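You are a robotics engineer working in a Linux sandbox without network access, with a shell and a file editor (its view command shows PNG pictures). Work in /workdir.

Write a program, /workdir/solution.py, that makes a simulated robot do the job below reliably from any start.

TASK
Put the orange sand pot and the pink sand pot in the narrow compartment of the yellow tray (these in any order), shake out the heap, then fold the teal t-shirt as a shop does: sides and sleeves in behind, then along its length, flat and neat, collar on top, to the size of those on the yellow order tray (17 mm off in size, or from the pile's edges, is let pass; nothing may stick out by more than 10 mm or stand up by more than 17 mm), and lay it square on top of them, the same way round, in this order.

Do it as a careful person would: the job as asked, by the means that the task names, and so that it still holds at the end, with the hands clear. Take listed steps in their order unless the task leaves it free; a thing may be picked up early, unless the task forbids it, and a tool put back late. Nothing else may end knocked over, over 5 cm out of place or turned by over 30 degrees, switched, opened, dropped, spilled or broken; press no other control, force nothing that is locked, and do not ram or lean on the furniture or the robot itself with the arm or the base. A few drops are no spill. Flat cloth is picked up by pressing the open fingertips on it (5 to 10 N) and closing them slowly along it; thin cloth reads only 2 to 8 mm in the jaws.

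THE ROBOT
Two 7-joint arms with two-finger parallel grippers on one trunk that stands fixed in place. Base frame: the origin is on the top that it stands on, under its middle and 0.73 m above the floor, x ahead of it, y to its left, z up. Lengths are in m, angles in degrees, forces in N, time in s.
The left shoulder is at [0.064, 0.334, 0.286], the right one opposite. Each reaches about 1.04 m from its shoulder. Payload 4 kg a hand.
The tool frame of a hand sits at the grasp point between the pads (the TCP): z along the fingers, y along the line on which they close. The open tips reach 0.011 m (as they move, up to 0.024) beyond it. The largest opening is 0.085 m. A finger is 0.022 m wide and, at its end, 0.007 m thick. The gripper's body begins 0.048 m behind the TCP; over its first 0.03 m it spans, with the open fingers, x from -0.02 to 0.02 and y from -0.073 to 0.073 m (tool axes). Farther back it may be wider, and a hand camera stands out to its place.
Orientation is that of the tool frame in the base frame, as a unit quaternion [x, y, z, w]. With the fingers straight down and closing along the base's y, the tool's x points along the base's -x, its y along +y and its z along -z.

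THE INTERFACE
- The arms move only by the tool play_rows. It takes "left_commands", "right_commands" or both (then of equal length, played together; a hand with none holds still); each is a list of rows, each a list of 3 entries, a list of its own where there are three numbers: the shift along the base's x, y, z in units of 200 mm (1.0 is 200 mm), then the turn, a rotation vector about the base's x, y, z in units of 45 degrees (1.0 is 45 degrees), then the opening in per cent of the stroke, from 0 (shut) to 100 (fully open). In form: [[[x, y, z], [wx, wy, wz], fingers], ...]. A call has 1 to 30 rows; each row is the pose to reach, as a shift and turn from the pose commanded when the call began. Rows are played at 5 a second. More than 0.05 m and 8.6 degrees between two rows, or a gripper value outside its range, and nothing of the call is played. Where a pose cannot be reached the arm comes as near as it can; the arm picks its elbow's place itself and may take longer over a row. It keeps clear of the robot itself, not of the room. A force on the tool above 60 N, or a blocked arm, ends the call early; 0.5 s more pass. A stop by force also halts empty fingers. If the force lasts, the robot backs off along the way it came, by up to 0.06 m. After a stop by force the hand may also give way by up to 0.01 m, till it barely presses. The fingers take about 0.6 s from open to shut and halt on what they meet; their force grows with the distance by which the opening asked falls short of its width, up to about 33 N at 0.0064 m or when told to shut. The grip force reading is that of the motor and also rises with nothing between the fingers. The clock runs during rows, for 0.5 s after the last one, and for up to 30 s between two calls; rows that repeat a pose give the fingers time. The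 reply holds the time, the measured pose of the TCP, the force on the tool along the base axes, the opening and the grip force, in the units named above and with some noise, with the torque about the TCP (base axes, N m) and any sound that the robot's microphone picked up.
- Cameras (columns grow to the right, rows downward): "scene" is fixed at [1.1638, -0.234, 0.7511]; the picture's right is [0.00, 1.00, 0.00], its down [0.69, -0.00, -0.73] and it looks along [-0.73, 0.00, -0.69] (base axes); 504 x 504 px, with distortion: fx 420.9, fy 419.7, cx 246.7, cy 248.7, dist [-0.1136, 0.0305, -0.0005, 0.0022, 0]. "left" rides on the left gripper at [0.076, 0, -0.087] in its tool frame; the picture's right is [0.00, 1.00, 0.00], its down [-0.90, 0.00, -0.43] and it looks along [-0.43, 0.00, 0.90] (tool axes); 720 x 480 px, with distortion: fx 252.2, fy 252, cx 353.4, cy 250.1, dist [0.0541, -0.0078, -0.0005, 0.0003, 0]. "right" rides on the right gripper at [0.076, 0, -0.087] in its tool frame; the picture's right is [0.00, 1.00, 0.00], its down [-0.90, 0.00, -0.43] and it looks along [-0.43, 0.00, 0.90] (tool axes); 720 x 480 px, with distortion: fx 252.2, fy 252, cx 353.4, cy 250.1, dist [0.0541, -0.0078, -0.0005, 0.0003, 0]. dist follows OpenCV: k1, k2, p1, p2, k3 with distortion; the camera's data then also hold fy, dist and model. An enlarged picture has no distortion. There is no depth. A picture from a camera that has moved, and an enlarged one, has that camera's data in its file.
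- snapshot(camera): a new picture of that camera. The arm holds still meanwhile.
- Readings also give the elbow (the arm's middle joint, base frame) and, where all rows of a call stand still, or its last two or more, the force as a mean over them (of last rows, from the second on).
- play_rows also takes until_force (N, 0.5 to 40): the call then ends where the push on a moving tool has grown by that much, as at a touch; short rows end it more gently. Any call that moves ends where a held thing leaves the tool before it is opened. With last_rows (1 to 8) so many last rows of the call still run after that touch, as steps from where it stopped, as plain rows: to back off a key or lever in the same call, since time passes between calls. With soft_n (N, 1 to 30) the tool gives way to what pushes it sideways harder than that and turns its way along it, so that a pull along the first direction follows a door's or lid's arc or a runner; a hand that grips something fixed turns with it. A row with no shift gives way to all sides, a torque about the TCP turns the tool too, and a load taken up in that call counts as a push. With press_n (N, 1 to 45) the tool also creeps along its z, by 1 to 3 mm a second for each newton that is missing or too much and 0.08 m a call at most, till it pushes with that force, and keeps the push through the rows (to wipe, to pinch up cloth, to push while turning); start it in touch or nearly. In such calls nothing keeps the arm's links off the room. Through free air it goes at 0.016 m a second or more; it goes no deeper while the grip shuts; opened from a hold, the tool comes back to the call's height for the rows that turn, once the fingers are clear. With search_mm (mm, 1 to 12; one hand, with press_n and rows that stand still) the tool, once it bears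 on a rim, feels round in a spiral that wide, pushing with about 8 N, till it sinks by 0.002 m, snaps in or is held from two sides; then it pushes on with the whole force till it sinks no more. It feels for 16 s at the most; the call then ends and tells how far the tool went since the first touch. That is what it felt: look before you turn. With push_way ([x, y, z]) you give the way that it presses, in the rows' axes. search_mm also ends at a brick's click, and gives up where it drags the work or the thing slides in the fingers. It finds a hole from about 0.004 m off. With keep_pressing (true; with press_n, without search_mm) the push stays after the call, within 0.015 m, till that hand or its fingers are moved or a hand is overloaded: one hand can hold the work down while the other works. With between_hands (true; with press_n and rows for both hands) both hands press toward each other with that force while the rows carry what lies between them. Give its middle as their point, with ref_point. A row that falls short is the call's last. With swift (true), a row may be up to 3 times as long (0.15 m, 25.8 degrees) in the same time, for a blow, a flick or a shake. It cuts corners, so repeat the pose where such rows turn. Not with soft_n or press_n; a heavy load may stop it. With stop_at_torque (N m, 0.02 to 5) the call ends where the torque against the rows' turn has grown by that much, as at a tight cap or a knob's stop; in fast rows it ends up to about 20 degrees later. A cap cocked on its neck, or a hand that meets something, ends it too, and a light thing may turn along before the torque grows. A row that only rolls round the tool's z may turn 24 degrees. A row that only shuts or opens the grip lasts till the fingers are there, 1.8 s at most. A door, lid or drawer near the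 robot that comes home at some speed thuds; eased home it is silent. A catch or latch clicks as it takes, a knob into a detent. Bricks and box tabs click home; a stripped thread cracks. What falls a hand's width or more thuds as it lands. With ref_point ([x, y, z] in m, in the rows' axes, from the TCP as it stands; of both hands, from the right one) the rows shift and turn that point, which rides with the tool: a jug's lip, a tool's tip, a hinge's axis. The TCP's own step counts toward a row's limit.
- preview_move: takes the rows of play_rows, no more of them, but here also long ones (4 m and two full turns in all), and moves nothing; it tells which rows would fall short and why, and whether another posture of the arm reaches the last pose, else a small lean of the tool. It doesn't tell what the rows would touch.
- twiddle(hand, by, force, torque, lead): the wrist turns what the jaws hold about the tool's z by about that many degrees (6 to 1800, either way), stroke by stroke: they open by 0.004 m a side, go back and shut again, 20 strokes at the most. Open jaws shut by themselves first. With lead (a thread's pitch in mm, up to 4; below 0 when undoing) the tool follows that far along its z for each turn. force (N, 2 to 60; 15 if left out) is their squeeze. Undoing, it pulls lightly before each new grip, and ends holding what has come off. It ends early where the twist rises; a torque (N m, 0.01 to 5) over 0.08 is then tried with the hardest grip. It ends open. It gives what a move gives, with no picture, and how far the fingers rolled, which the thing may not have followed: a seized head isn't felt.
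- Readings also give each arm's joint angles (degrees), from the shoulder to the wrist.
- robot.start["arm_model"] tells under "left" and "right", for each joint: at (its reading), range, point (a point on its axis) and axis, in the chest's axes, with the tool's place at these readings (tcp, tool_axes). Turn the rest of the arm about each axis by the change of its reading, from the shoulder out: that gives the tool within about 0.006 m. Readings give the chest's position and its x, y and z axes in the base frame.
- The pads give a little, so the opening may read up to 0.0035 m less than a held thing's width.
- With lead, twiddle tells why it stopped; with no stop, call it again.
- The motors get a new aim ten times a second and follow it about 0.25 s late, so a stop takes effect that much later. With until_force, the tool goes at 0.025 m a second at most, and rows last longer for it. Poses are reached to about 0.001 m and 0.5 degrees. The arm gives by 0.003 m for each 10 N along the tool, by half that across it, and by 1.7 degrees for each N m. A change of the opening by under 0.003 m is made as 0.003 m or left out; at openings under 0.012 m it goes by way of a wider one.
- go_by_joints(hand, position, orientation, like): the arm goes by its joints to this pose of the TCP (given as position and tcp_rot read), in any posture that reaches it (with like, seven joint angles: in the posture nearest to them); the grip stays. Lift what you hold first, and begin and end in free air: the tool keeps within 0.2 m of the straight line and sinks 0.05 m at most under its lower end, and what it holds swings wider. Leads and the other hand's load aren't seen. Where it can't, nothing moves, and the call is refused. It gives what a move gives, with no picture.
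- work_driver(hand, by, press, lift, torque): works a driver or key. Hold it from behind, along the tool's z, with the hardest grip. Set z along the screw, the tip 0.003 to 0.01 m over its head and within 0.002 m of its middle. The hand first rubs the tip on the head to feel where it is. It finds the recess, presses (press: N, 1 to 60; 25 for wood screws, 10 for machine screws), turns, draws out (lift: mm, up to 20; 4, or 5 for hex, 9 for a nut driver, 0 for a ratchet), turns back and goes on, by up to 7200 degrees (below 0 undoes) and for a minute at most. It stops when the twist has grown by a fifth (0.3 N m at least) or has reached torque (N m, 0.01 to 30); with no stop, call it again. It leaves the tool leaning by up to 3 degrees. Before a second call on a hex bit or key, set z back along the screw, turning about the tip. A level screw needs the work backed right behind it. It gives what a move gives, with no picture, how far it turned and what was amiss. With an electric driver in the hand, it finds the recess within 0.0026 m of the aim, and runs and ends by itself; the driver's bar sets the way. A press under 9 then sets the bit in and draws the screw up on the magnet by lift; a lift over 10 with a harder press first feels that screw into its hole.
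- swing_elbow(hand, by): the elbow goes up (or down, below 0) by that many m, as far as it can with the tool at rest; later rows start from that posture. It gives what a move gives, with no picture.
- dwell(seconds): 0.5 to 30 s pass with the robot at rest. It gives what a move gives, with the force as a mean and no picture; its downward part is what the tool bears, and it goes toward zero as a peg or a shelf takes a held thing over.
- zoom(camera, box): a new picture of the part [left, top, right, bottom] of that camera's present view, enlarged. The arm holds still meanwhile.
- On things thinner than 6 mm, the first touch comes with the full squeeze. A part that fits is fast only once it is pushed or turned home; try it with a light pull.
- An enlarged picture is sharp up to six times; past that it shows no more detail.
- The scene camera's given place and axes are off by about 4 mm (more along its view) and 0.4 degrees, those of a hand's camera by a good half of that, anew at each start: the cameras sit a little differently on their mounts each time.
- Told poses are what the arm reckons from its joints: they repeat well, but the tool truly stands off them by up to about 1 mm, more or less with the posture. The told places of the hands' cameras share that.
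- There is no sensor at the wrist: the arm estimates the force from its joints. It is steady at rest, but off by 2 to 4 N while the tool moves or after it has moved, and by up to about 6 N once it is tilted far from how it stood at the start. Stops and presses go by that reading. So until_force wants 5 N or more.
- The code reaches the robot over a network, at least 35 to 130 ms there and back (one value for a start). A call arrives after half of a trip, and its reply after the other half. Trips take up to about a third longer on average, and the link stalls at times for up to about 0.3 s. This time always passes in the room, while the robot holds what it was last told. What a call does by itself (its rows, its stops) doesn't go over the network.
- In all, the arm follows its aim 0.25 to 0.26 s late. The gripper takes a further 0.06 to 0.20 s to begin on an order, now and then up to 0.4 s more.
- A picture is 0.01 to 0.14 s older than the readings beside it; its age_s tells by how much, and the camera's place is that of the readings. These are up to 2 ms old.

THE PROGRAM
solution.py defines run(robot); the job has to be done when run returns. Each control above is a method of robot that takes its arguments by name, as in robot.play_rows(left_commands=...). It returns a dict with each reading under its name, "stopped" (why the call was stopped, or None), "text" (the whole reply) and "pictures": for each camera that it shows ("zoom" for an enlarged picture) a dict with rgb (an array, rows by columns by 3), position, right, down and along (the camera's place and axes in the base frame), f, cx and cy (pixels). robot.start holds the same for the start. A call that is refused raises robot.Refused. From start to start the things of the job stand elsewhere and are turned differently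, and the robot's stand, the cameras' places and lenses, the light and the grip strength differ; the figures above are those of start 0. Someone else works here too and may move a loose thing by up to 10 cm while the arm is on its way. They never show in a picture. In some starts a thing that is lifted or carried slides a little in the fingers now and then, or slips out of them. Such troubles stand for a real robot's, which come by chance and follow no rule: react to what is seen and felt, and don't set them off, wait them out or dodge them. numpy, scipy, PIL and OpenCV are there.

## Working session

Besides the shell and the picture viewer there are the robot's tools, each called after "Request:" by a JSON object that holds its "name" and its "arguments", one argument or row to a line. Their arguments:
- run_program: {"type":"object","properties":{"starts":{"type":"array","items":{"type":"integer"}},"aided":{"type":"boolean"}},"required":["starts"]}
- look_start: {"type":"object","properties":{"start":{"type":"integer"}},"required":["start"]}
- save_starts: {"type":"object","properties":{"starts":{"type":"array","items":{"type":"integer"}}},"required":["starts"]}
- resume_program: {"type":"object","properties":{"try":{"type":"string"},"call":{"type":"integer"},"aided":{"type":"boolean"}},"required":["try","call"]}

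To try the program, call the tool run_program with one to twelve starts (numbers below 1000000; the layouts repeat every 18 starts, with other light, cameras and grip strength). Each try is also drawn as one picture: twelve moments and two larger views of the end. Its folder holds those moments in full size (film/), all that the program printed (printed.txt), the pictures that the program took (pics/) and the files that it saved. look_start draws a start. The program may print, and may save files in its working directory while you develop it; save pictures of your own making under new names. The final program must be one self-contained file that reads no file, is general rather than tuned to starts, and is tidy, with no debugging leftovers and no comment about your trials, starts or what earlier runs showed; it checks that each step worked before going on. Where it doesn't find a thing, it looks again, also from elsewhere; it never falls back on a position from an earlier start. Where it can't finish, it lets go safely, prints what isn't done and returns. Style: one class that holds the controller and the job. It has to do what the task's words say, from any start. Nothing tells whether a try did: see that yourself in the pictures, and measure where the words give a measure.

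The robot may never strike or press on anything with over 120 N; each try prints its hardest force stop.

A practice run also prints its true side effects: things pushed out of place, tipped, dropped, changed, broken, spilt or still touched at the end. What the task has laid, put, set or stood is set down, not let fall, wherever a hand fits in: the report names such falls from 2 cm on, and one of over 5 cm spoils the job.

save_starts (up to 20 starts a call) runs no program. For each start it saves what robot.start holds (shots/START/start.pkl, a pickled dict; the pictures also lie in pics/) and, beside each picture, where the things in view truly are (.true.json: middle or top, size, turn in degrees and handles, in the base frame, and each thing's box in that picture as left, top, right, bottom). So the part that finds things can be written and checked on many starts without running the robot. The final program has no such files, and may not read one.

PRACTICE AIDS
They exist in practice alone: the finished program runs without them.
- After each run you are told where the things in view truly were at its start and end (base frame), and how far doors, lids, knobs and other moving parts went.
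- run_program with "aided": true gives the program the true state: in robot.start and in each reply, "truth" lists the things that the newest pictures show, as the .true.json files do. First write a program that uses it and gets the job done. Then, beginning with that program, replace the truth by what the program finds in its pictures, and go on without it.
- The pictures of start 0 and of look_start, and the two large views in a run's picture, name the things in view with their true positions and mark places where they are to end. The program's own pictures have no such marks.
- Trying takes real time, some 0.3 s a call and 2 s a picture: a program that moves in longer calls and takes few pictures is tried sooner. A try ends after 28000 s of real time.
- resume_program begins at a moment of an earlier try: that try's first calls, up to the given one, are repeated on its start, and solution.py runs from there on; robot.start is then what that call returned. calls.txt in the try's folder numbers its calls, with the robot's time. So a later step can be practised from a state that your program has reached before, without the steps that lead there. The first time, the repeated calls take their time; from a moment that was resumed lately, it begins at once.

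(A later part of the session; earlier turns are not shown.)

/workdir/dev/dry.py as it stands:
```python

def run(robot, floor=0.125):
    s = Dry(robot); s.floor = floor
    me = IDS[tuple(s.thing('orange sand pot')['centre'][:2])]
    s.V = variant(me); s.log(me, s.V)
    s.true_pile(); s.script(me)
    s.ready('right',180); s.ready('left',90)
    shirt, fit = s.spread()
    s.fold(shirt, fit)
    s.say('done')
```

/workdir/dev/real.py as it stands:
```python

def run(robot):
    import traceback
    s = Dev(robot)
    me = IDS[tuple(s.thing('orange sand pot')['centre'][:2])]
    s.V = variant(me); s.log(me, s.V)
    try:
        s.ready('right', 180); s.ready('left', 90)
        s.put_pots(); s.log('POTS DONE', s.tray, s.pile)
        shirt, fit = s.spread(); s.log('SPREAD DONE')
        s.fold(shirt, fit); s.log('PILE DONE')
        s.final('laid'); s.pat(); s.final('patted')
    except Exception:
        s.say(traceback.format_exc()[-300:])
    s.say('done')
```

View /tmp/m.png

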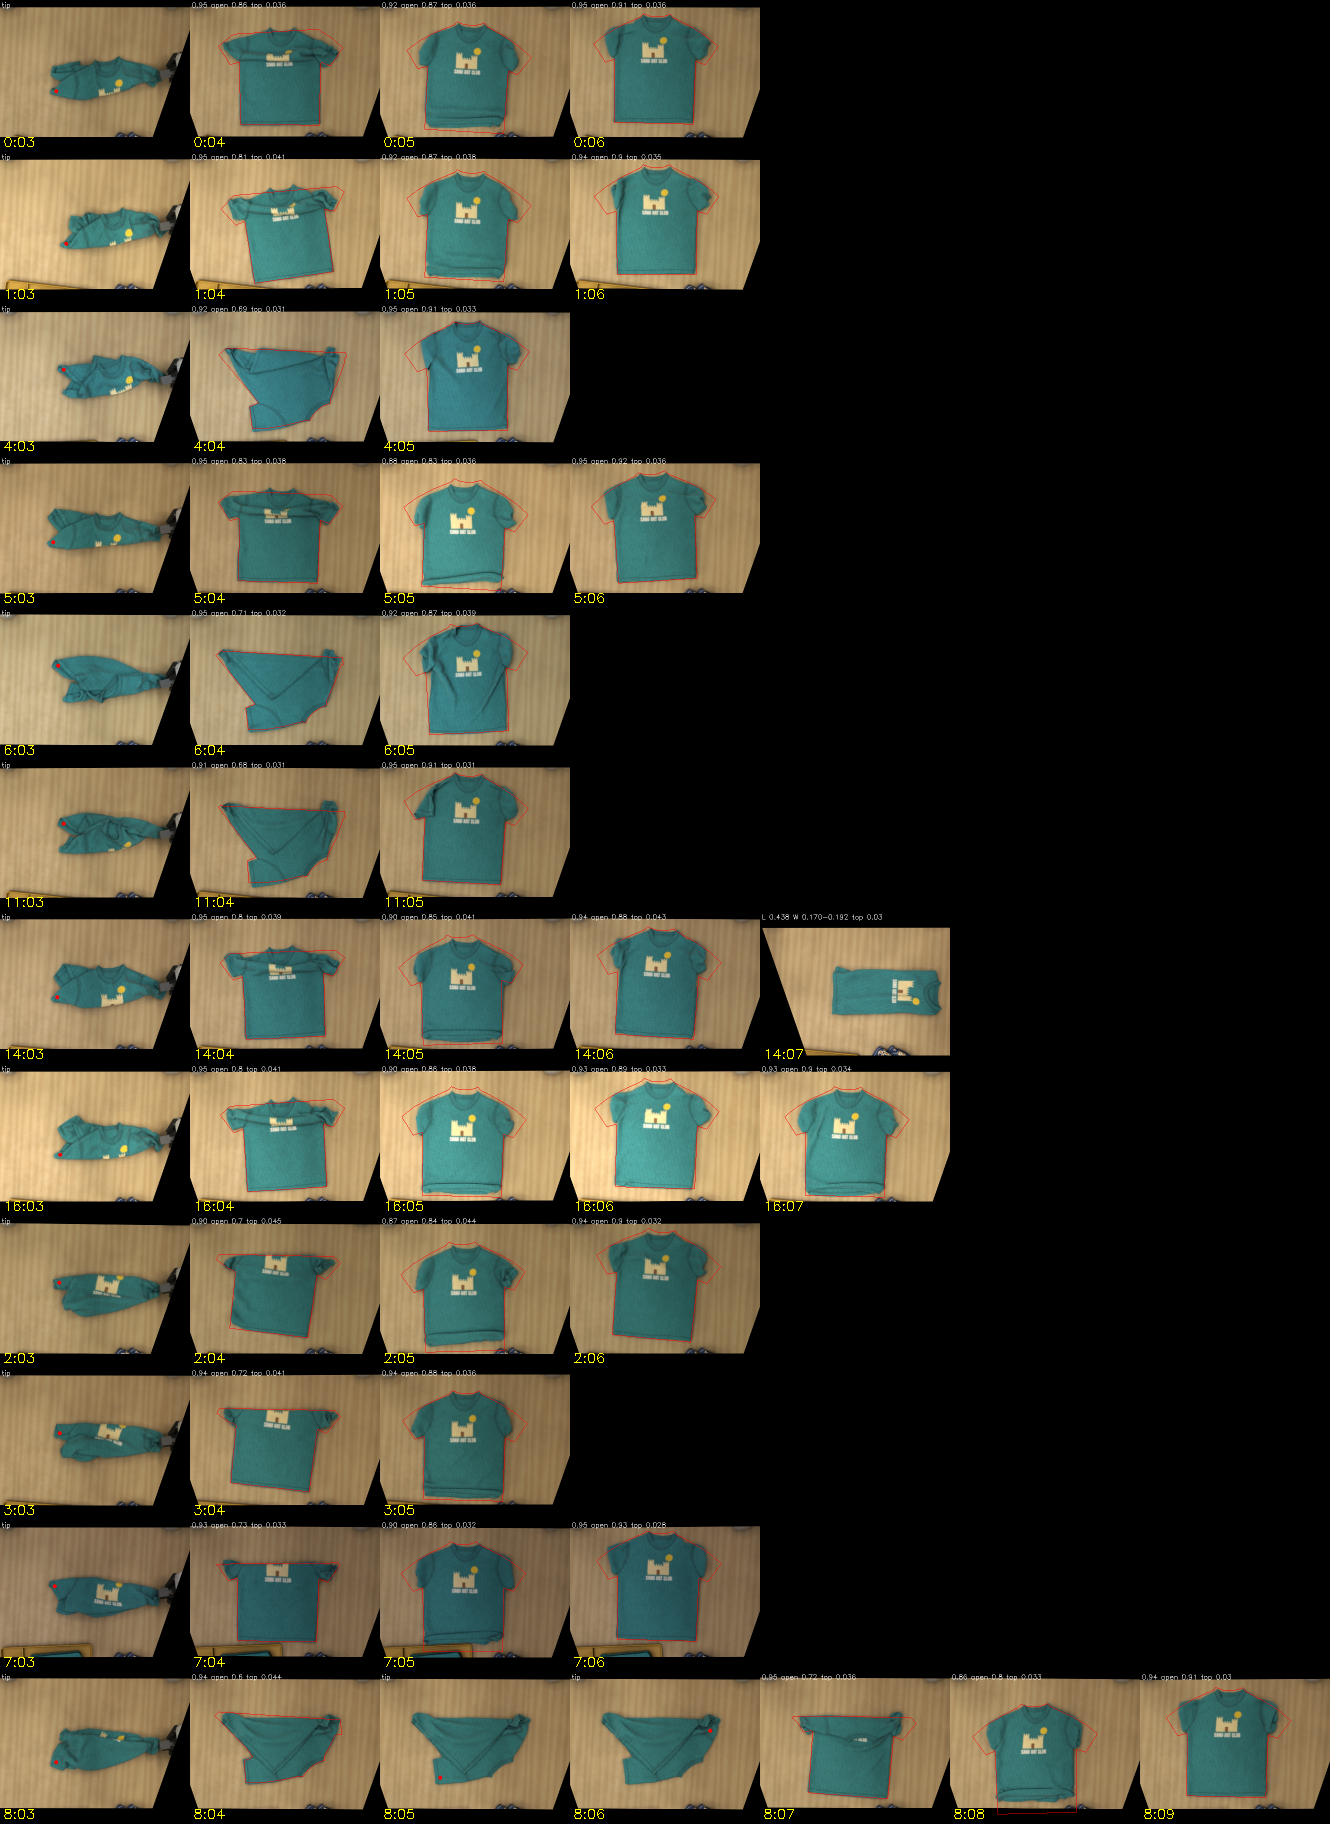

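```bash
cd /workdir/dev; ls -la; wc -l main.py tray.py fold3.py ids.py devx.py real.py dry.py; cat main.py
```

```text
total 336
drwxr-xr-x 3 agent agent  4096 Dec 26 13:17 .
drwxr-xr-x 8 agent agent  4096 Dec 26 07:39 ..
-rw-r--r-- 1 agent agent  6686 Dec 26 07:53 base.py
-rw-r--r-- 1 agent agent  1059 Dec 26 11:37 cs.py
-rw-r--r-- 1 agent agent  8379 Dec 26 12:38 devx.py
-rw-r--r-- 1 agent agent   312 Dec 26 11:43 dry.py
-rw-r--r-- 1 agent agent  1263 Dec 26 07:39 e1.py
-rw-r--r-- 1 agent agent  1106 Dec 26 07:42 e2.py
-rw-r--r-- 1 agent agent  1224 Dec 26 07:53 e3.py
-rw-r--r-- 1 agent agent 10701 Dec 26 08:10 e4.py
-rw-r--r-- 1 agent agent  6603 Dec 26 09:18 fold1.py
-rw-r--r-- 1 agent agent  6619 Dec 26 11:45 fold2.py
-rw-r--r-- 1 agent agent  9593 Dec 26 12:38 fold3.py
-rw-r--r-- 1 agent agent  1917 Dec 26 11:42 ft.py
-rw-r--r-- 1 agent agent  1641 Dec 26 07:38 geo.py
-rw-r--r-- 1 agent agent  2081 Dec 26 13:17 hm.py
-rw-r--r-- 1 agent agent  1083 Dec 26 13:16 hv.py
-rw-r--r-- 1 agent agent   367 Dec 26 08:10 ids.py
-rw-r--r-- 1 agent agent 30141 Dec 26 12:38 main.py
-rw-r--r-- 1 agent agent 27378 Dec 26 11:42 main_008.py
-rw-r--r-- 1 agent agent 29134 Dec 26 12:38 main_012.py
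-rw-r--r-- 1 agent agent  4205 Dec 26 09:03 mock.py
-rw-r--r-- 1 agent agent   545 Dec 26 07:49 mont.py
-rw-r--r-- 1 agent agent   524 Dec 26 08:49 o1.py
-rw-r--r-- 1 agent agent   696 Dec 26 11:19 o2.py
-rw-r--r-- 1 agent agent  4187 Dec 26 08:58 per.py
-rw-r--r-- 1 agent agent   512 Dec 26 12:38 real.py
-rw-r--r-- 1 agent agent   943 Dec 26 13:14 sm.py
-rw-r--r-- 1 agent agent 48857 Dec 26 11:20 sol_008.py
-rw-r--r-- 1 agent agent   774 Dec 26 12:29 sv.py
-rw-r--r-- 1 agent agent   609 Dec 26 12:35 sv2.py
-rw-r--r-- 1 agent agent   718 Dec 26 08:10 t4.py
-rw-r--r-- 1 agent agent   285 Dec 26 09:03 t5.py
-rw-r--r-- 1 agent agent   817 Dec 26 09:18 t6.py
-rw-r--r-- 1 agent agent  1168 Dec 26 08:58 tp.py
-rw-r--r-- 1 agent agent  5771 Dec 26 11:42 tray.py
-rw-r--r-- 1 agent agent  5906 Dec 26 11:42 tray_008.py
-rw-r--r-- 1 agent agent  1110 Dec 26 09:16 tt.py
drwxr-xr-x 2 agent agent  4096 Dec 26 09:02 v1
-rw-r--r-- 1 agent agent   831 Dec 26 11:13 vm.py
  574 main.py
  108 tray.py
  148 fold3.py
    1 ids.py
  137 devx.py
   15 real.py
   10 dry.py
  993 total
"""Put the sand pots away, shake out the t-shirt, fold it and lay it on the pile.

Places on the table are complex numbers x + iy in the base frame. Places on the shirt are
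complex too: the way down from the collar + i times the way across from its middle.
A hand's pose is [place of the fingertips, their height, yaw, lean, opening].
"""
from types import SimpleNamespace

import cv2
import numpy as np
from scipy.spatial.transform import Rotation

SIDE = {'left': 1, 'right': -1}
OTHER = {'left': 'right', 'right': 'left'}
SHOULDER = {'left': 0.064 + 0.334j, 'right': 0.064 - 0.334j}
SHOULDER_Z, UPPER_ARM, FOREARM, HAND, TIP = 0.286, 0.421, 0.314, 0.3335, 0.024
POSE_KEYS = ('at', 'z', 'yaw', 'lean', 'grip')

HALF_OUTLINE = np.array([0.012, 0.010 + 0.025j, 0.054j, 0.012 + 0.064j, 0.048 + 0.138j, 0.085 + 0.200j,
                         0.126 + 0.249j, 0.198 + 0.200j, 0.186 + 0.162j, 0.437 + 0.158j])
OUTLINE = np.r_[HALF_OUTLINE, HALF_OUTLINE[:0:-1].conj()]
BODY = OUTLINE[np.abs(OUTLINE.imag) < 0.17]
SLEEVE_TIP, HEM_CORNER = HALF_OUTLINE[6], HALF_OUTLINE[-1]
LENGTH = HEM_CORNER.real
GRIPS = {'hem': (HEM_CORNER, -0.707 - 0.707j, 0.024), 'shoulders': (0.044 + 0.13j, 0.912 - 0.41j, 0.018)}

POT, TRAY_RIM, TRAY_FLOOR, NARROW_FROM_END, PILE_EDGE, PILE_TOP = 0.044, 0.016, 0.004, 0.045, 0.033, 0.046

CELL, MAP_CORNER, MAP_SHAPE = 0.002, -0.02 - 0.50j, (520, 500)
STRIP_TOP = 0.39 + 0.37j
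STROKE, PINCH, FRICTION = 0.085, 40, 0.6
RIDGE = PINCH / 100 * STROKE / 2


class Failed(Exception):
    """The job cannot go on."""


class Slipped(Exception):
    """A step with the cloth went wrong, and may be tried again."""


def unit(v):
    return v / (np.abs(v) + 1e-12)


def degrees(v):
    return np.degrees(np.angle(v))


def cells(places, cell=CELL):
    q = (np.asarray(places) - MAP_CORNER) / cell
    return np.stack([q.imag, q.real], -1)


def places(pixels):
    pixels = np.asarray(pixels, float).reshape(-1, 2)
    return MAP_CORNER + (pixels[:, 1] + 1j * pixels[:, 0]) * CELL


def disc(radius):
    return cv2.getStructuringElement(cv2.MORPH_ELLIPSE, (2 * radius + 1, 2 * radius + 1))


class Job:
    def __init__(self, robot):
        self.robot = robot
        self.now = robot.start
        self.grip = {hand: 100.0 for hand in SIDE}
        self.wood = {}
        self.tray = self.pile = None

    # ---------------------------------------------------------------- moving

    @staticmethod
    def rotation(yaw, lean):
        swing = Rotation.from_rotvec(np.radians([lean.imag, -lean.real, 0]))
        return swing * Rotation.from_euler('z', yaw.real, degrees=True) * Rotation.from_quat([0, 1, 0, 0])

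    def tool(self, pose):
        turn = self.rotation(pose[2], pose[3])
        return np.array([pose[0].real, pose[0].imag, pose[1].real]) - turn.apply([0, 0, TIP]), turn

    def pose(self, hand):
        turn = Rotation.from_quat(self.now[hand + '_tcp_rot'])
        x, y, z = turn.apply([0, 0, 1])
        tip = np.array(self.now[hand + '_position']) + TIP * np.array([x, y, z])
        at = complex(tip[0], tip[1])
        lean = unit(complex(x, y)) * np.degrees(np.arccos(np.clip(-z, -1, 1)))
        yaw = -np.degrees((self.rotation(0, lean).inv() * turn).as_rotvec()[2])
        bearing = degrees(at - SHOULDER[hand])
        return np.array([at, tip[2], (yaw - bearing) % 360 + bearing, lean, self.grip[hand]])

    def holds(self, *hands):
        return all(0.0008 < self.now[hand + '_finger_gap'] < 0.02 for hand in hands)

    @staticmethod
    def within_reach(hand, pose):
        """The pose, leant as little as the arm needs to get there."""
        at, z, lean = pose[0], pose[1].real, pose[3]
        leans = lean + unit(at - SHOULDER[hand]) * np.array(sorted(np.arange(-45, 90, 0.5), key=abs))
        tilt = np.radians(np.abs(leans))
        sideways = unit(leans) * np.sin(tilt)
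        wrist = at - HAND * sideways - SHOULDER[hand]
        rise = z + HAND * np.cos(tilt) - SHOULDER_Z
        span = np.hypot(np.abs(wrist), rise)
        slope = np.arctan2(rise, np.abs(wrist)) - np.arccos(
            np.clip((FOREARM ** 2 + span ** 2 - UPPER_ARM ** 2) / (2 * FOREARM * span), -1, 1))
        bend = np.cos(slope) * (sideways / unit(wrist)).real - np.sin(slope) * np.cos(tilt)
        fine = (span > 0.254) & (span < 0.712) & (bend > np.cos(np.radians(109)))
        least = np.argmax(fine)
        bearing = degrees(wrist[least])
        return np.array([at, z, np.clip(pose[2].real, bearing + 10, bearing + 350), leans[least], pose[4]])

    def rows_between(self, start, end, step, turn):
        count = max(1, int(max(abs(end[hand][0] - start[hand][0]) for hand in end) / step))
        while count < 150:
            rows = {hand: [start[hand] + (end[hand] - start[hand]) * k / count for k in range(count + 1)] for hand in end}
            rows = {hand: [r[0]] + [self.within_reach(hand, p) for p in r[1:-1]] + [r[-1]] for hand, r in rows.items()}
            tools = [[self.tool(p) for p in r] for r in rows.values()]
            if all(np.linalg.norm(b[0] - a[0]) <= step and np.degrees((b[1] * a[1].inv()).magnitude()) <= turn
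                   for t in tools for a, b in zip(t, t[1:])):
                return {hand: r[1:] for hand, r in rows.items()}
            count += 1 + count // 12
        raise Failed('there is no smooth way for the arms')

    def move(self, *legs, step=0.047, rest=0, **options):
        """Play legs of the form {hand: {pose key: value}} in one go. True if the hands got there."""
        hands = [hand for hand in SIDE if any(hand in leg for leg in legs)]
        turn = 8.0
        if options.get('swift'):
            step, turn = 0.14, 24.0
        poses = {hand: self.pose(hand) for hand in hands}
        tracks = {hand: [pose] for hand, pose in poses.items()}
        for leg in legs:
            goals = {}
            for hand in hands:
                wish = leg.get(hand, {})
                goal = np.array([wish.get(key, value) for key, value in zip(POSE_KEYS, poses[hand])], complex)
                if 'at' in wish:
                    goal[3] = wish.get('lean', 0)
                goals[hand] = self.within_reach(hand, goal) if 'at' in wish or 'z' in wish else goal
            for hand, rows in self.rows_between(poses, goals, leg.get('step', step), turn).items():
                tracks[hand] += rows
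            poses = goals
        tracks = {hand: track + track[-1:] * rest for hand, track in tracks.items()}
        for first in range(0, len(tracks[hands[0]]) - 1, 30):
            commands = {hand + '_commands': self.commands(track[first:first + 31]) for hand, track in tracks.items()}
            self.now = self.robot.play_rows(**commands, **options)
            self.grip.update({hand: commands[hand + '_commands'][-1][2] for hand in hands})
            if self.now['stopped']:
                return False
        return all(np.linalg.norm((self.pose(hand) - poses[hand])[:2]) < 0.012 for hand in hands)

    def commands(self, track):
        origin, facing = self.tool(track[0])
        rows, last = [], np.zeros(3)
        for pose in track[1:]:
            place, turn = self.tool(pose)
            short = (turn * facing.inv()).as_rotvec()
            long = short * (1 - 2 * np.pi / max(np.linalg.norm(short), 1e-9))
            last = min(short, long, key=lambda v: np.linalg.norm(v - last))
            rows.append([((place - origin) / 0.2).tolist(), (np.degrees(last) / 45).tolist(),
                         float(np.clip(pose[4].real, 0, 100))])
        return rows

    def ready(self, hand, yaw):
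        """Go by the joints to a posture with the elbow on top, from which rows reach the whole table."""
        at, yaw = 0.45 + 0.27j * SIDE[hand], np.clip(yaw, 25, 335)
        bearing = degrees(at - SHOULDER[hand])
        like = [-SIDE[hand] * bearing, 13, 0, 93, 0, 75, SIDE[hand] * (180 + bearing - yaw)]
        self.now = self.robot.go_by_joints(hand=hand, position=[at.real, at.imag, 0.3], like=[float(q) for q in like],
                                           orientation=self.rotation(yaw, 0).as_quat().tolist())

    @staticmethod
    def aside(hand):
        return {hand: dict(at=0.40 + 0.34j * SIDE[hand], z=0.2)}

    @staticmethod
    def yaw_margin(hand, at, yaw):
        """Degrees that the wrist can still turn either way."""
        return 175 - abs(yaw - degrees(at - SHOULDER[hand]) - 180)

    def yaw_for(self, hand, at, closing):
        return max((degrees(closing) + 90 + 180 * k for k in (-1, 0, 1, 2)), key=lambda yaw: self.yaw_margin(hand, at, yaw))

    @staticmethod
    def share(a, b):
        """Give two places to the hands so that the arms stay farthest apart."""
        def room(pair):
            arms = [SHOULDER[hand] + (at - SHOULDER[hand]) * np.linspace(0, 1, 25) for hand, at in zip(SIDE, pair)]
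            return np.abs(arms[0][:, None] - arms[1]).min()
        return ('left', 'right') if room((a, b)) > room((b, a)) else ('right', 'left')

    def pair(self, middle, axis, z, **more):
        return {hand: dict(at=middle + side * axis / 2, z=z, **{k: v[hand] for k, v in more.items()})
                for hand, side in SIDE.items()}

    def swing(self, middle, axis, z, yaws, leans=None, start=None):
        """Legs that take both hands to middle +- axis / 2, turning them about each other."""
        start = start or {hand: dict(zip(POSE_KEYS, self.pose(hand))) for hand in SIDE}
        left, right = start['left'], start['right']
        middle0, axis0 = (left['at'] + right['at']) / 2, left['at'] - right['at']
        change = np.log(axis / axis0)
        leans = leans or {hand: 0 for hand in SIDE}
        return [self.pair(middle0 + f * (middle - middle0), axis0 * np.exp(f * change), left['z'] + f * (z - left['z']),
                          yaw={hand: (1 - f) * start[hand]['yaw'] + f * yaws[hand] for hand in SIDE},
                          lean={hand: (1 - f) * start[hand].get('lean', 0) + f * leans[hand] for hand in SIDE})
                for f in np.linspace(0, 1, 2 + int(abs(change.imag) / 0.26))[1:]]

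    @staticmethod
    def laying_curve(length):
        """(way on, height) pairs along which cloth that hangs this far down lies down just taut."""
        heights = length * np.array([0.93, 0.8, 0.55, 0.3, 0.1])
        lying = length + FRICTION * heights - np.sqrt((length + FRICTION * heights) ** 2 - length ** 2 + heights ** 2)
        return [(0.0, length)] + list(zip(lying * (1 + FRICTION * np.arccosh(1 + heights / (FRICTION * lying))), heights))

    # ---------------------------------------------------------------- seeing

    def look(self, hand, at, height=0.43, lean=0.0):
        """A picture of the table round a place, free of the fingers."""
        tilt = np.radians(lean)
        camera = 0.076 * np.cos(tilt) - 0.111 * np.sin(tilt)
        middle = (height + 0.111) * (np.tan(tilt + 0.337) + np.tan(tilt - 0.576)) / 2
        if not self.holds(OTHER[hand]):
            self.move(self.aside(OTHER[hand]))
        self.move({hand: dict(at=at - camera - middle, z=height, yaw=180, lean=lean, grip=100)}, rest=1)
        return self.picture(hand)

    def picture(self, hand):
        """A picture from a hand, its colours balanced so that the table is grey."""
        camera = self.robot.start['pictures'][hand]
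        f, cx, cy = camera['f'], camera['cx'], camera['cy']
        top, bottom = max(0, int(cy - f)), int(cy + 0.12 * f)
        half = 0.75 * (bottom - top)
        picture = self.robot.zoom(camera=hand, box=[int(cx - half), top, int(cx + half), bottom])['pictures']['zoom']
        if hand not in self.wood:
            view = self.top_view(picture, 0)
            colours = view[view[..., 0] > 10]
            self.wood[hand] = np.median(colours / colours[:, :1], axis=0)
        return dict(picture, rgb=picture['rgb'] / self.wood[hand])

    @staticmethod
    def top_view(picture, z):
        """What a picture shows of a level plane, as a map; black where it shows nothing."""
        x, y = np.mgrid[:MAP_SHAPE[0], :MAP_SHAPE[1]] * CELL
        rays = np.stack([x + MAP_CORNER.real, y + MAP_CORNER.imag, np.full(MAP_SHAPE, z)], -1) - picture['position']
        depth = np.maximum(rays @ picture['along'], 1e-3)
        columns = picture['cx'] + picture['f'] * (rays @ picture['right']) / depth
        rows = picture['cy'] + picture['f'] * (rays @ picture['down']) / depth
        rgb = cv2.GaussianBlur(np.asarray(picture['rgb'], np.float32), (0, 0), 0.8)
        return cv2.remap(rgb, columns.astype(np.float32), rows.astype(np.float32), cv2.INTER_LINEAR)

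    @staticmethod
    def teal(view):
        red, green, blue = cv2.split(view)
        return ((green > 1.42 * red) & (blue < 1.7 * green) & (green > 20)).astype(np.uint8)

    @staticmethod
    def largest(mask):
        """The largest patch of a mask, with its holes filled."""
        contours = cv2.findContours(mask, cv2.RETR_EXTERNAL, cv2.CHAIN_APPROX_NONE)[0]
< truncated lines 313-360 >
...     for step in (0.012, 0.005, 0.002):
                before = 0
                while best > before:
                    before = best
                    for way in ways:
                        for trial in (fit + step * way, fit - step * way):
                            score = overlap(trial)
                            if score > best:
                                fit, best = trial, score
            return best, fit

        return max(map(refine, sorted(seeds, key=overlap)[-count:]), key=lambda result: result[0])

    def fit_outline(self, shirt):
        """The best (overlap, fit) of the shirt's outline, lying flat or with one fold."""
        middle, turns = shirt.points.mean(), np.radians(np.arange(0, 360, 10))
        fits = [self.best_fit(shirt, [[middle.real, middle.imag, turn] for turn in turns], 4)]
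        hull = places(cv2.approxPolyDP(cv2.convexHull(cv2.findNonZero(shirt.mask)), 5, True))
        for a, b in sorted(zip(hull, np.roll(hull, 1)), key=lambda edge: -abs(edge[0] - edge[1]))[:4]:
            near, normal = (a + b) / 2, 1j * unit(a - b)
            normal *= np.sign(((near - middle) / normal).real)
            local, seeds = (hull - near) / normal, []
            for turn in turns:
                shape = (OUTLINE - LENGTH / 2) * np.exp(1j * turn) / normal
                for along in (local.imag.min() - shape.imag.min(), local.imag.max() - shape.imag.max()):
                    for back in (0, 0.03):
                        at = near + normal * complex(local.real.min() - shape.real.min() - back, along)
                        seeds.append([at.real, at.imag, turn, np.angle(normal), -0.008, near.real, near.imag])
            fits.append(self.best_fit(shirt, seeds, 3))
        return max(fits, key=lambda result: result[0] + 0.03 * (len(result[1]) == 3))

    def shirt_in(self, picture, z):
        view = self.top_view(picture, z)
        seen = (view.sum(-1) > 10).astype(np.uint8)
        size = self.pile.size / 2 + 0.012 + 0.012j
        corners = self.pile.at + self.pile.collar * np.array([size, size.conjugate(), -size, -size.conjugate()])
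        for parallax in (0, 0.04):
            self.paint(seen, corners + parallax * unit(self.pile.at - complex(*picture['position'][:2])), 0)
        teal = self.teal(view) & seen
        mask = cv2.morphologyEx(self.largest(cv2.morphologyEx(teal, cv2.MORPH_CLOSE, disc(2))), cv2.MORPH_OPEN, disc(1))
        if mask.sum() * CELL ** 2 < 0.008:
            return None
        printed = cv2.erode(mask, disc(3)) & (1 - teal) & (view[..., 0] > 0.7 * np.median(view[..., 0][seen > 0]))
        return SimpleNamespace(view=view, mask=mask, seen=seen, points=places(cv2.findNonZero(mask)),
                               printed=places(cv2.findNonZero(printed)) if printed.sum() * CELL ** 2 > 0.0008 else None)

    def see_shirt(self, hand='right', at=0.36 + 0j, z=0.005):
        """Find the shirt on the table, looking again from elsewhere until all of it is in view."""
        others = [0.36 - 0.17j, 0.36 + 0.12j, 0.55 + 0.05j]
        shirt = None
        while others:
            shirt = self.shirt_in(self.look(hand, at), z) or shirt
            if shirt is None:
                at = others.pop(0)
                continue
            cut = cv2.dilate(shirt.mask, disc(2)) & (shirt.view.sum(-1) <= 10)
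            if cut.sum() < 30 or len(others) < 3:
                break
            others.pop()
            at += 0.07 * unit(places(cv2.findNonZero(cut)).mean() - at)
        if shirt is None:
            raise Failed('the t-shirt is nowhere to be seen')
        return shirt

    # ---------------------------------------------------------------- cloth

    def pinch(self, spots, floor=0.0, opening=PINCH):
        """Pinch up cloth. spots: {hand: {at, yaw, inward}}."""
        for hand, spot in spots.items():
            if not self.holds(OTHER[hand]):
                self.ready(hand, spot['yaw'])
        for attempt in range(3):
            spots = {hand: {**spot, 'at': spot['at'] + (0.007 * spot['inward'] if attempt else 0)} for hand, spot in spots.items()}
            above = {hand: dict(spot, z=floor + (0.05 if attempt else 0.11), grip=opening + 8 * attempt) for hand, spot in spots.items()}
            if not (self.move(above) or self.move(above)):
                break
            self.move({hand: dict(spot, z=floor + 0.005) for hand, spot in spots.items()})
            self.move({hand: {} for hand in spots}, rest=2, press_n=7)
            self.move({hand: dict(grip=0) for hand in spots}, press_n=7)
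            spots = {hand: spot for hand, spot in spots.items() if not self.holds(hand)}
            if not spots:
                return
        raise Slipped('the cloth could not be pinched up')

    def carry(self, *legs, **options):
        """Move with cloth in hand, and make sure that it is still there."""
        hands = [hand for hand in SIDE if self.grip[hand] == 0]
        self.move(*legs, **options)
        if self.now['stopped'] or not self.holds(*hands):
            raise Slipped('the cloth slipped or caught on the way')

    def release(self, *hands):
        self.move({hand: dict(grip=PINCH) for hand in hands})
        self.withdraw(*hands)

    def withdraw(self, *hands):
        poses = {hand: self.pose(hand) for hand in hands}
        self.move({hand: dict(at=p[0] - 0.09 * unit(p[3]) * np.sin(np.radians(abs(p[3]))), z=p[1] + 0.09, lean=p[3])
                   for hand, p in poses.items()})

    @staticmethod
    def tip_spot(shirt, tip):
        """Where to pinch a tip of the cloth, and the way inward from there."""
        inward = unit(shirt.points[np.abs(shirt.points - tip) < 0.06].mean() - tip)
        return dict(at=shirt.points[np.abs(shirt.points - tip - 0.026 * inward) < 0.016].mean(), inward=inward)

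    def flap_spot(self, shirt):
        """Where to pinch the flap that sticks out most from the bulk of the cloth."""
        depth = cv2.distanceTransform(shirt.mask, cv2.DIST_L2, 5)
        radius = 0.65 * depth.max()
        beyond = (cv2.distanceTransform((depth < radius).astype(np.uint8), cv2.DIST_L2, 5) - radius) * shirt.mask
        beyond[:int(cells(0.11)[1])] = beyond[int(cells(0.64)[1]):] = 0
        flap = self.largest((beyond > min(3, beyond.max() / 2)).astype(np.uint8))
        return self.tip_spot(shirt, places(cv2.minMaxLoc(beyond * flap)[3])[0])

    def take_ends(self, shirt):
        """Take the heap by a tip, draw it out over the table, and take its other end too."""
        spot = self.flap_spot(shirt)
        hand = 'left' if 0.27 < abs(spot['at'] - SHOULDER['left']) < 0.66 else 'right'
        other, way = OTHER[hand], 1j * SIDE[hand]
        self.move(self.aside(other))
        self.pinch({hand: dict(spot, yaw=self.yaw_for(hand, spot['at'], spot['inward']))})
        start = 0.37 - 0.25 * way
        self.carry({hand: dict(at=(spot['at'] + 0.37) / 2, z=0.28)}, {hand: dict(at=start, z=0.53)})
        self.carry(*[{hand: dict(at=start + (on + 0.03) * way, z=z)} for on, z in self.laying_curve(0.49)],
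                   {hand: dict(at=start + 0.53 * way, z=0.015)})
        shirt = self.see_shirt(other, 0.36 - 0.08 * way)
        spot = self.tip_spot(shirt, shirt.points[np.argmax(np.abs(shirt.points - self.pose(hand)[0]))])
        self.pinch({other: dict(spot, yaw=self.yaw_for(other, spot['at'], spot['inward']))})

    def take_sleeves(self, shirt, fit):
        """Take both sleeves, if they lie well apart."""
        tips = self.unfolded(fit, np.array([SLEEVE_TIP, SLEEVE_TIP.conjugate()]))
        if len(fit) > 3:
            tips = np.where(self.past_fold(fit, tips) > 0, self.mirrored(fit, tips), tips)
        spots = [self.tip_spot(shirt, shirt.points[np.argmin(np.abs(shirt.points - tip))]) for tip in tips]
        if abs(spots[0]['at'] - spots[1]['at']) < 0.25:
            return False
        self.pinch({hand: dict(spot, yaw=self.yaw_for(hand, spot['at'], spot['inward']))
                    for hand, spot in zip(self.share(spots[0]['at'], spots[1]['at']), spots)})
        return True

    def shake_out(self):
        """Lift what both hands hold, shake it and lay it down."""
        span = np.clip(abs(self.pose('left')[0] - self.pose('right')[0]), 0.16, 0.47)
        self.carry(*self.swing(0.46, 1j * span, 0.40, {hand: self.pose(hand)[2] for hand in SIDE}))
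        self.carry(*[self.pair(0.46 + ahead, 1j * span, z) for ahead, z in [(0.03, 0.46), (0.03, 0.46), (0, 0.38), (0, 0.38)] * 2],
                   swift=True)
        self.lay(0.26, -1, 1j * span, 0.32, slip=0.04)

    def lay(self, end, way, axis, length, slip=0.02, clear=0.025, level=0.0, **more):
        """Lay down what hangs from both hands, drawing it along a way until the hands are at end."""
        touch = end - way * (length + slip)
        self.carry(self.pair(touch - way * 1.5 * clear, axis, level + length + clear, **more), rest=2)
        legs = [self.pair(touch + way * (on + slip * min(1, 3 * on / length)), axis, level + z, **more)
                for on, z in self.laying_curve(length)]
        self.carry(*legs, self.pair(end, axis, level + 0.006, **more), step=0.04)
        self.release(*SIDE)

    def grab_spot(self, shirt, fit, point, inward, inset, corner):
        """Where a point of the outline lies, if it can be pinched there alone; else None."""
        flat = self.unfolded(fit, np.array([point, point + inward * inset]))
        if len(fit) > 3:
            other = self.mirrored(fit, flat)
            layers = cv2.pointPolygonTest(cells(self.unfolded(fit, OUTLINE)).astype(np.float32), cells(other[1]).tolist(), True)
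            if layers * CELL > -0.02:
                return None
            if self.past_fold(fit, flat[1]) > 0:
                flat = other
        inward = unit(flat[1] - flat[0])
        local = (shirt.points - flat[0]) / inward
        near = local[np.abs(local) < 0.06] if corner else local[(np.abs(local.imag) < 0.008) & (np.abs(local.real) < 0.05)]
        if len(near) < 10 or abs(near.real.min()) > 0.04:
            return None
        edge = near[near.real < near.real.min() + 0.004].mean()
        return dict(at=flat[0] + inward * (edge + inset - 0.002), inward=inward)

    def hang_and_lay(self, shirt, fit, edge):
        """Hang the shirt by its hem or its shoulders and lay it down along x, face up.

        Gives the fit that it should have then, or None if that edge can't be had.
        """
        point, inward, inset = GRIPS[edge]
        spots = [self.grab_spot(shirt, fit, p, i, inset, edge == 'hem')
                 for p, i in ((point, inward), (np.conj(point), np.conj(inward)))]
        if None in spots:
            return None
        hands = self.share(spots[0]['at'], spots[1]['at'])
        spots = dict(zip(hands, spots))
        held = point + inward * inset
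        axis = spots['left']['at'] - spots['right']['at']
        turn, yaws = degrees(1j / axis), {}
        for hand, spot in spots.items():
            twist = (degrees(1j * axis / spot['inward']) + 90) % 180 - 90
            ends = [x + 1j * held.imag * SIDE[hand] for x in (0.15, 0.65)]
            spot['yaw'] = max((degrees(spot['inward']) + 90 + 180 * k for k in (-1, 0, 1, 2)), key=lambda yaw: min(
                [self.yaw_margin(hand, spot['at'], yaw)] + [self.yaw_margin(hand, at, yaw + turn + twist) for at in ends]))
            yaws[hand] = spot['yaw'] + turn + twist
        self.pinch(spots)
        axis = 2j * held.imag
        length = max(held.real, LENGTH - held.real)
        self.carry(*self.swing(0.40, axis, length + 0.04, yaws), rest=1)
        print_may_be_covered = len(fit) > 3 and edge == 'hem'
        down = SIDE[hands[0]] * (1 if shirt.printed is not None or print_may_be_covered else -1)
        way = down if edge == 'hem' else -down
        middle = min(0.355, self.tray.near - 0.012 - LENGTH / 2) - (0.035j if way > 0 else 0.01j)
        self.lay(middle + way * (length - LENGTH / 2), way, axis, length, **(dict(slip=0.0, clear=0.015) if way > 0 else {}))
        return [middle.real, middle.imag, np.angle(down)]

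    @staticmethod
    def extent(points, origin, way):
        """How far the cloth reaches back and forth along a line."""
        local = (points - origin) / way
        on = local.real[np.abs(local.imag) < 0.004]
        return np.array([on.min() - CELL / 2, on.max() + CELL / 2]) if len(on) else np.zeros(2)

    def lies_open(self, shirt, fit):
        """Whether the shirt lies face up along x, with no part of its body turned under."""
        if len(fit) > 3 or shirt.printed is None or abs(np.sin(fit[2])) > 0.3:
            return False
        down, middle = np.exp(1j * fit[2]), complex(fit[0], fit[1])
        short = [LENGTH - np.interp(abs(across), HALF_OUTLINE.imag[:7], HALF_OUTLINE.real[:7])
                 - np.ptp(self.extent(shirt.points, middle + 1j * across * down, down)) for across in (-0.09, 0, 0.09)]
        narrow = [2 * HEM_CORNER.imag - np.ptp(self.extent(shirt.points, middle + on * down, 1j * down)) for on in (0.06, 0.16)]
        self.log('open?', np.round(short, 3), np.round(narrow, 3))
        return np.abs(short + narrow).max() < self.V['open'] and ((shirt.printed.mean() - middle) / down).real < 0

    def spread(self):
        """Work the shirt until it lies open. Gives what is seen of it, and its fit."""
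        expected, passes = None, []
        for attempt in range(self.V['rounds']):
            shirt = self.see_shirt()
            score, fit = self.best_fit(shirt, [expected], 1) if expected else (0, None)
            if score < 0.8:
                score, fit = self.fit_outline(shirt)
            self.note(shirt, score, fit)
            if score > 0.85 and self.lies_open(shirt, fit):
                return shirt, fit
            if attempt == self.V['rounds'] - 1:
                break
            known = score > 0.8 + 0.06 * (len(fit) > 3) and len(passes) < 6
            edges = ['shoulders', 'hem'] if passes[-1:] == ['hem'] and shirt.printed is not None else ['hem', 'shoulders']
            expected = None
            try:
                for edge in edges if known else ():
                    expected = self.hang_and_lay(shirt, fit, edge)
                    if expected:
                        passes.append(edge)
                        break
                else:
                    if not (known and 'sleeves' not in passes and self.take_sleeves(shirt, fit)):
                        passes, known = [], False
                        self.take_ends(shirt)
                    passes += ['sleeves'] * known
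                    self.shake_out()
            except Slipped as trouble:
                self.log('slipped', trouble)
                self.let_go()
        raise Failed('the t-shirt would not lie open')

    def let_go(self):
        """Lower whatever the hands hold and open them."""
        hands = [hand for hand in SIDE if self.grip[hand] == 0]
        if hands:
            self.release(*hands)
```

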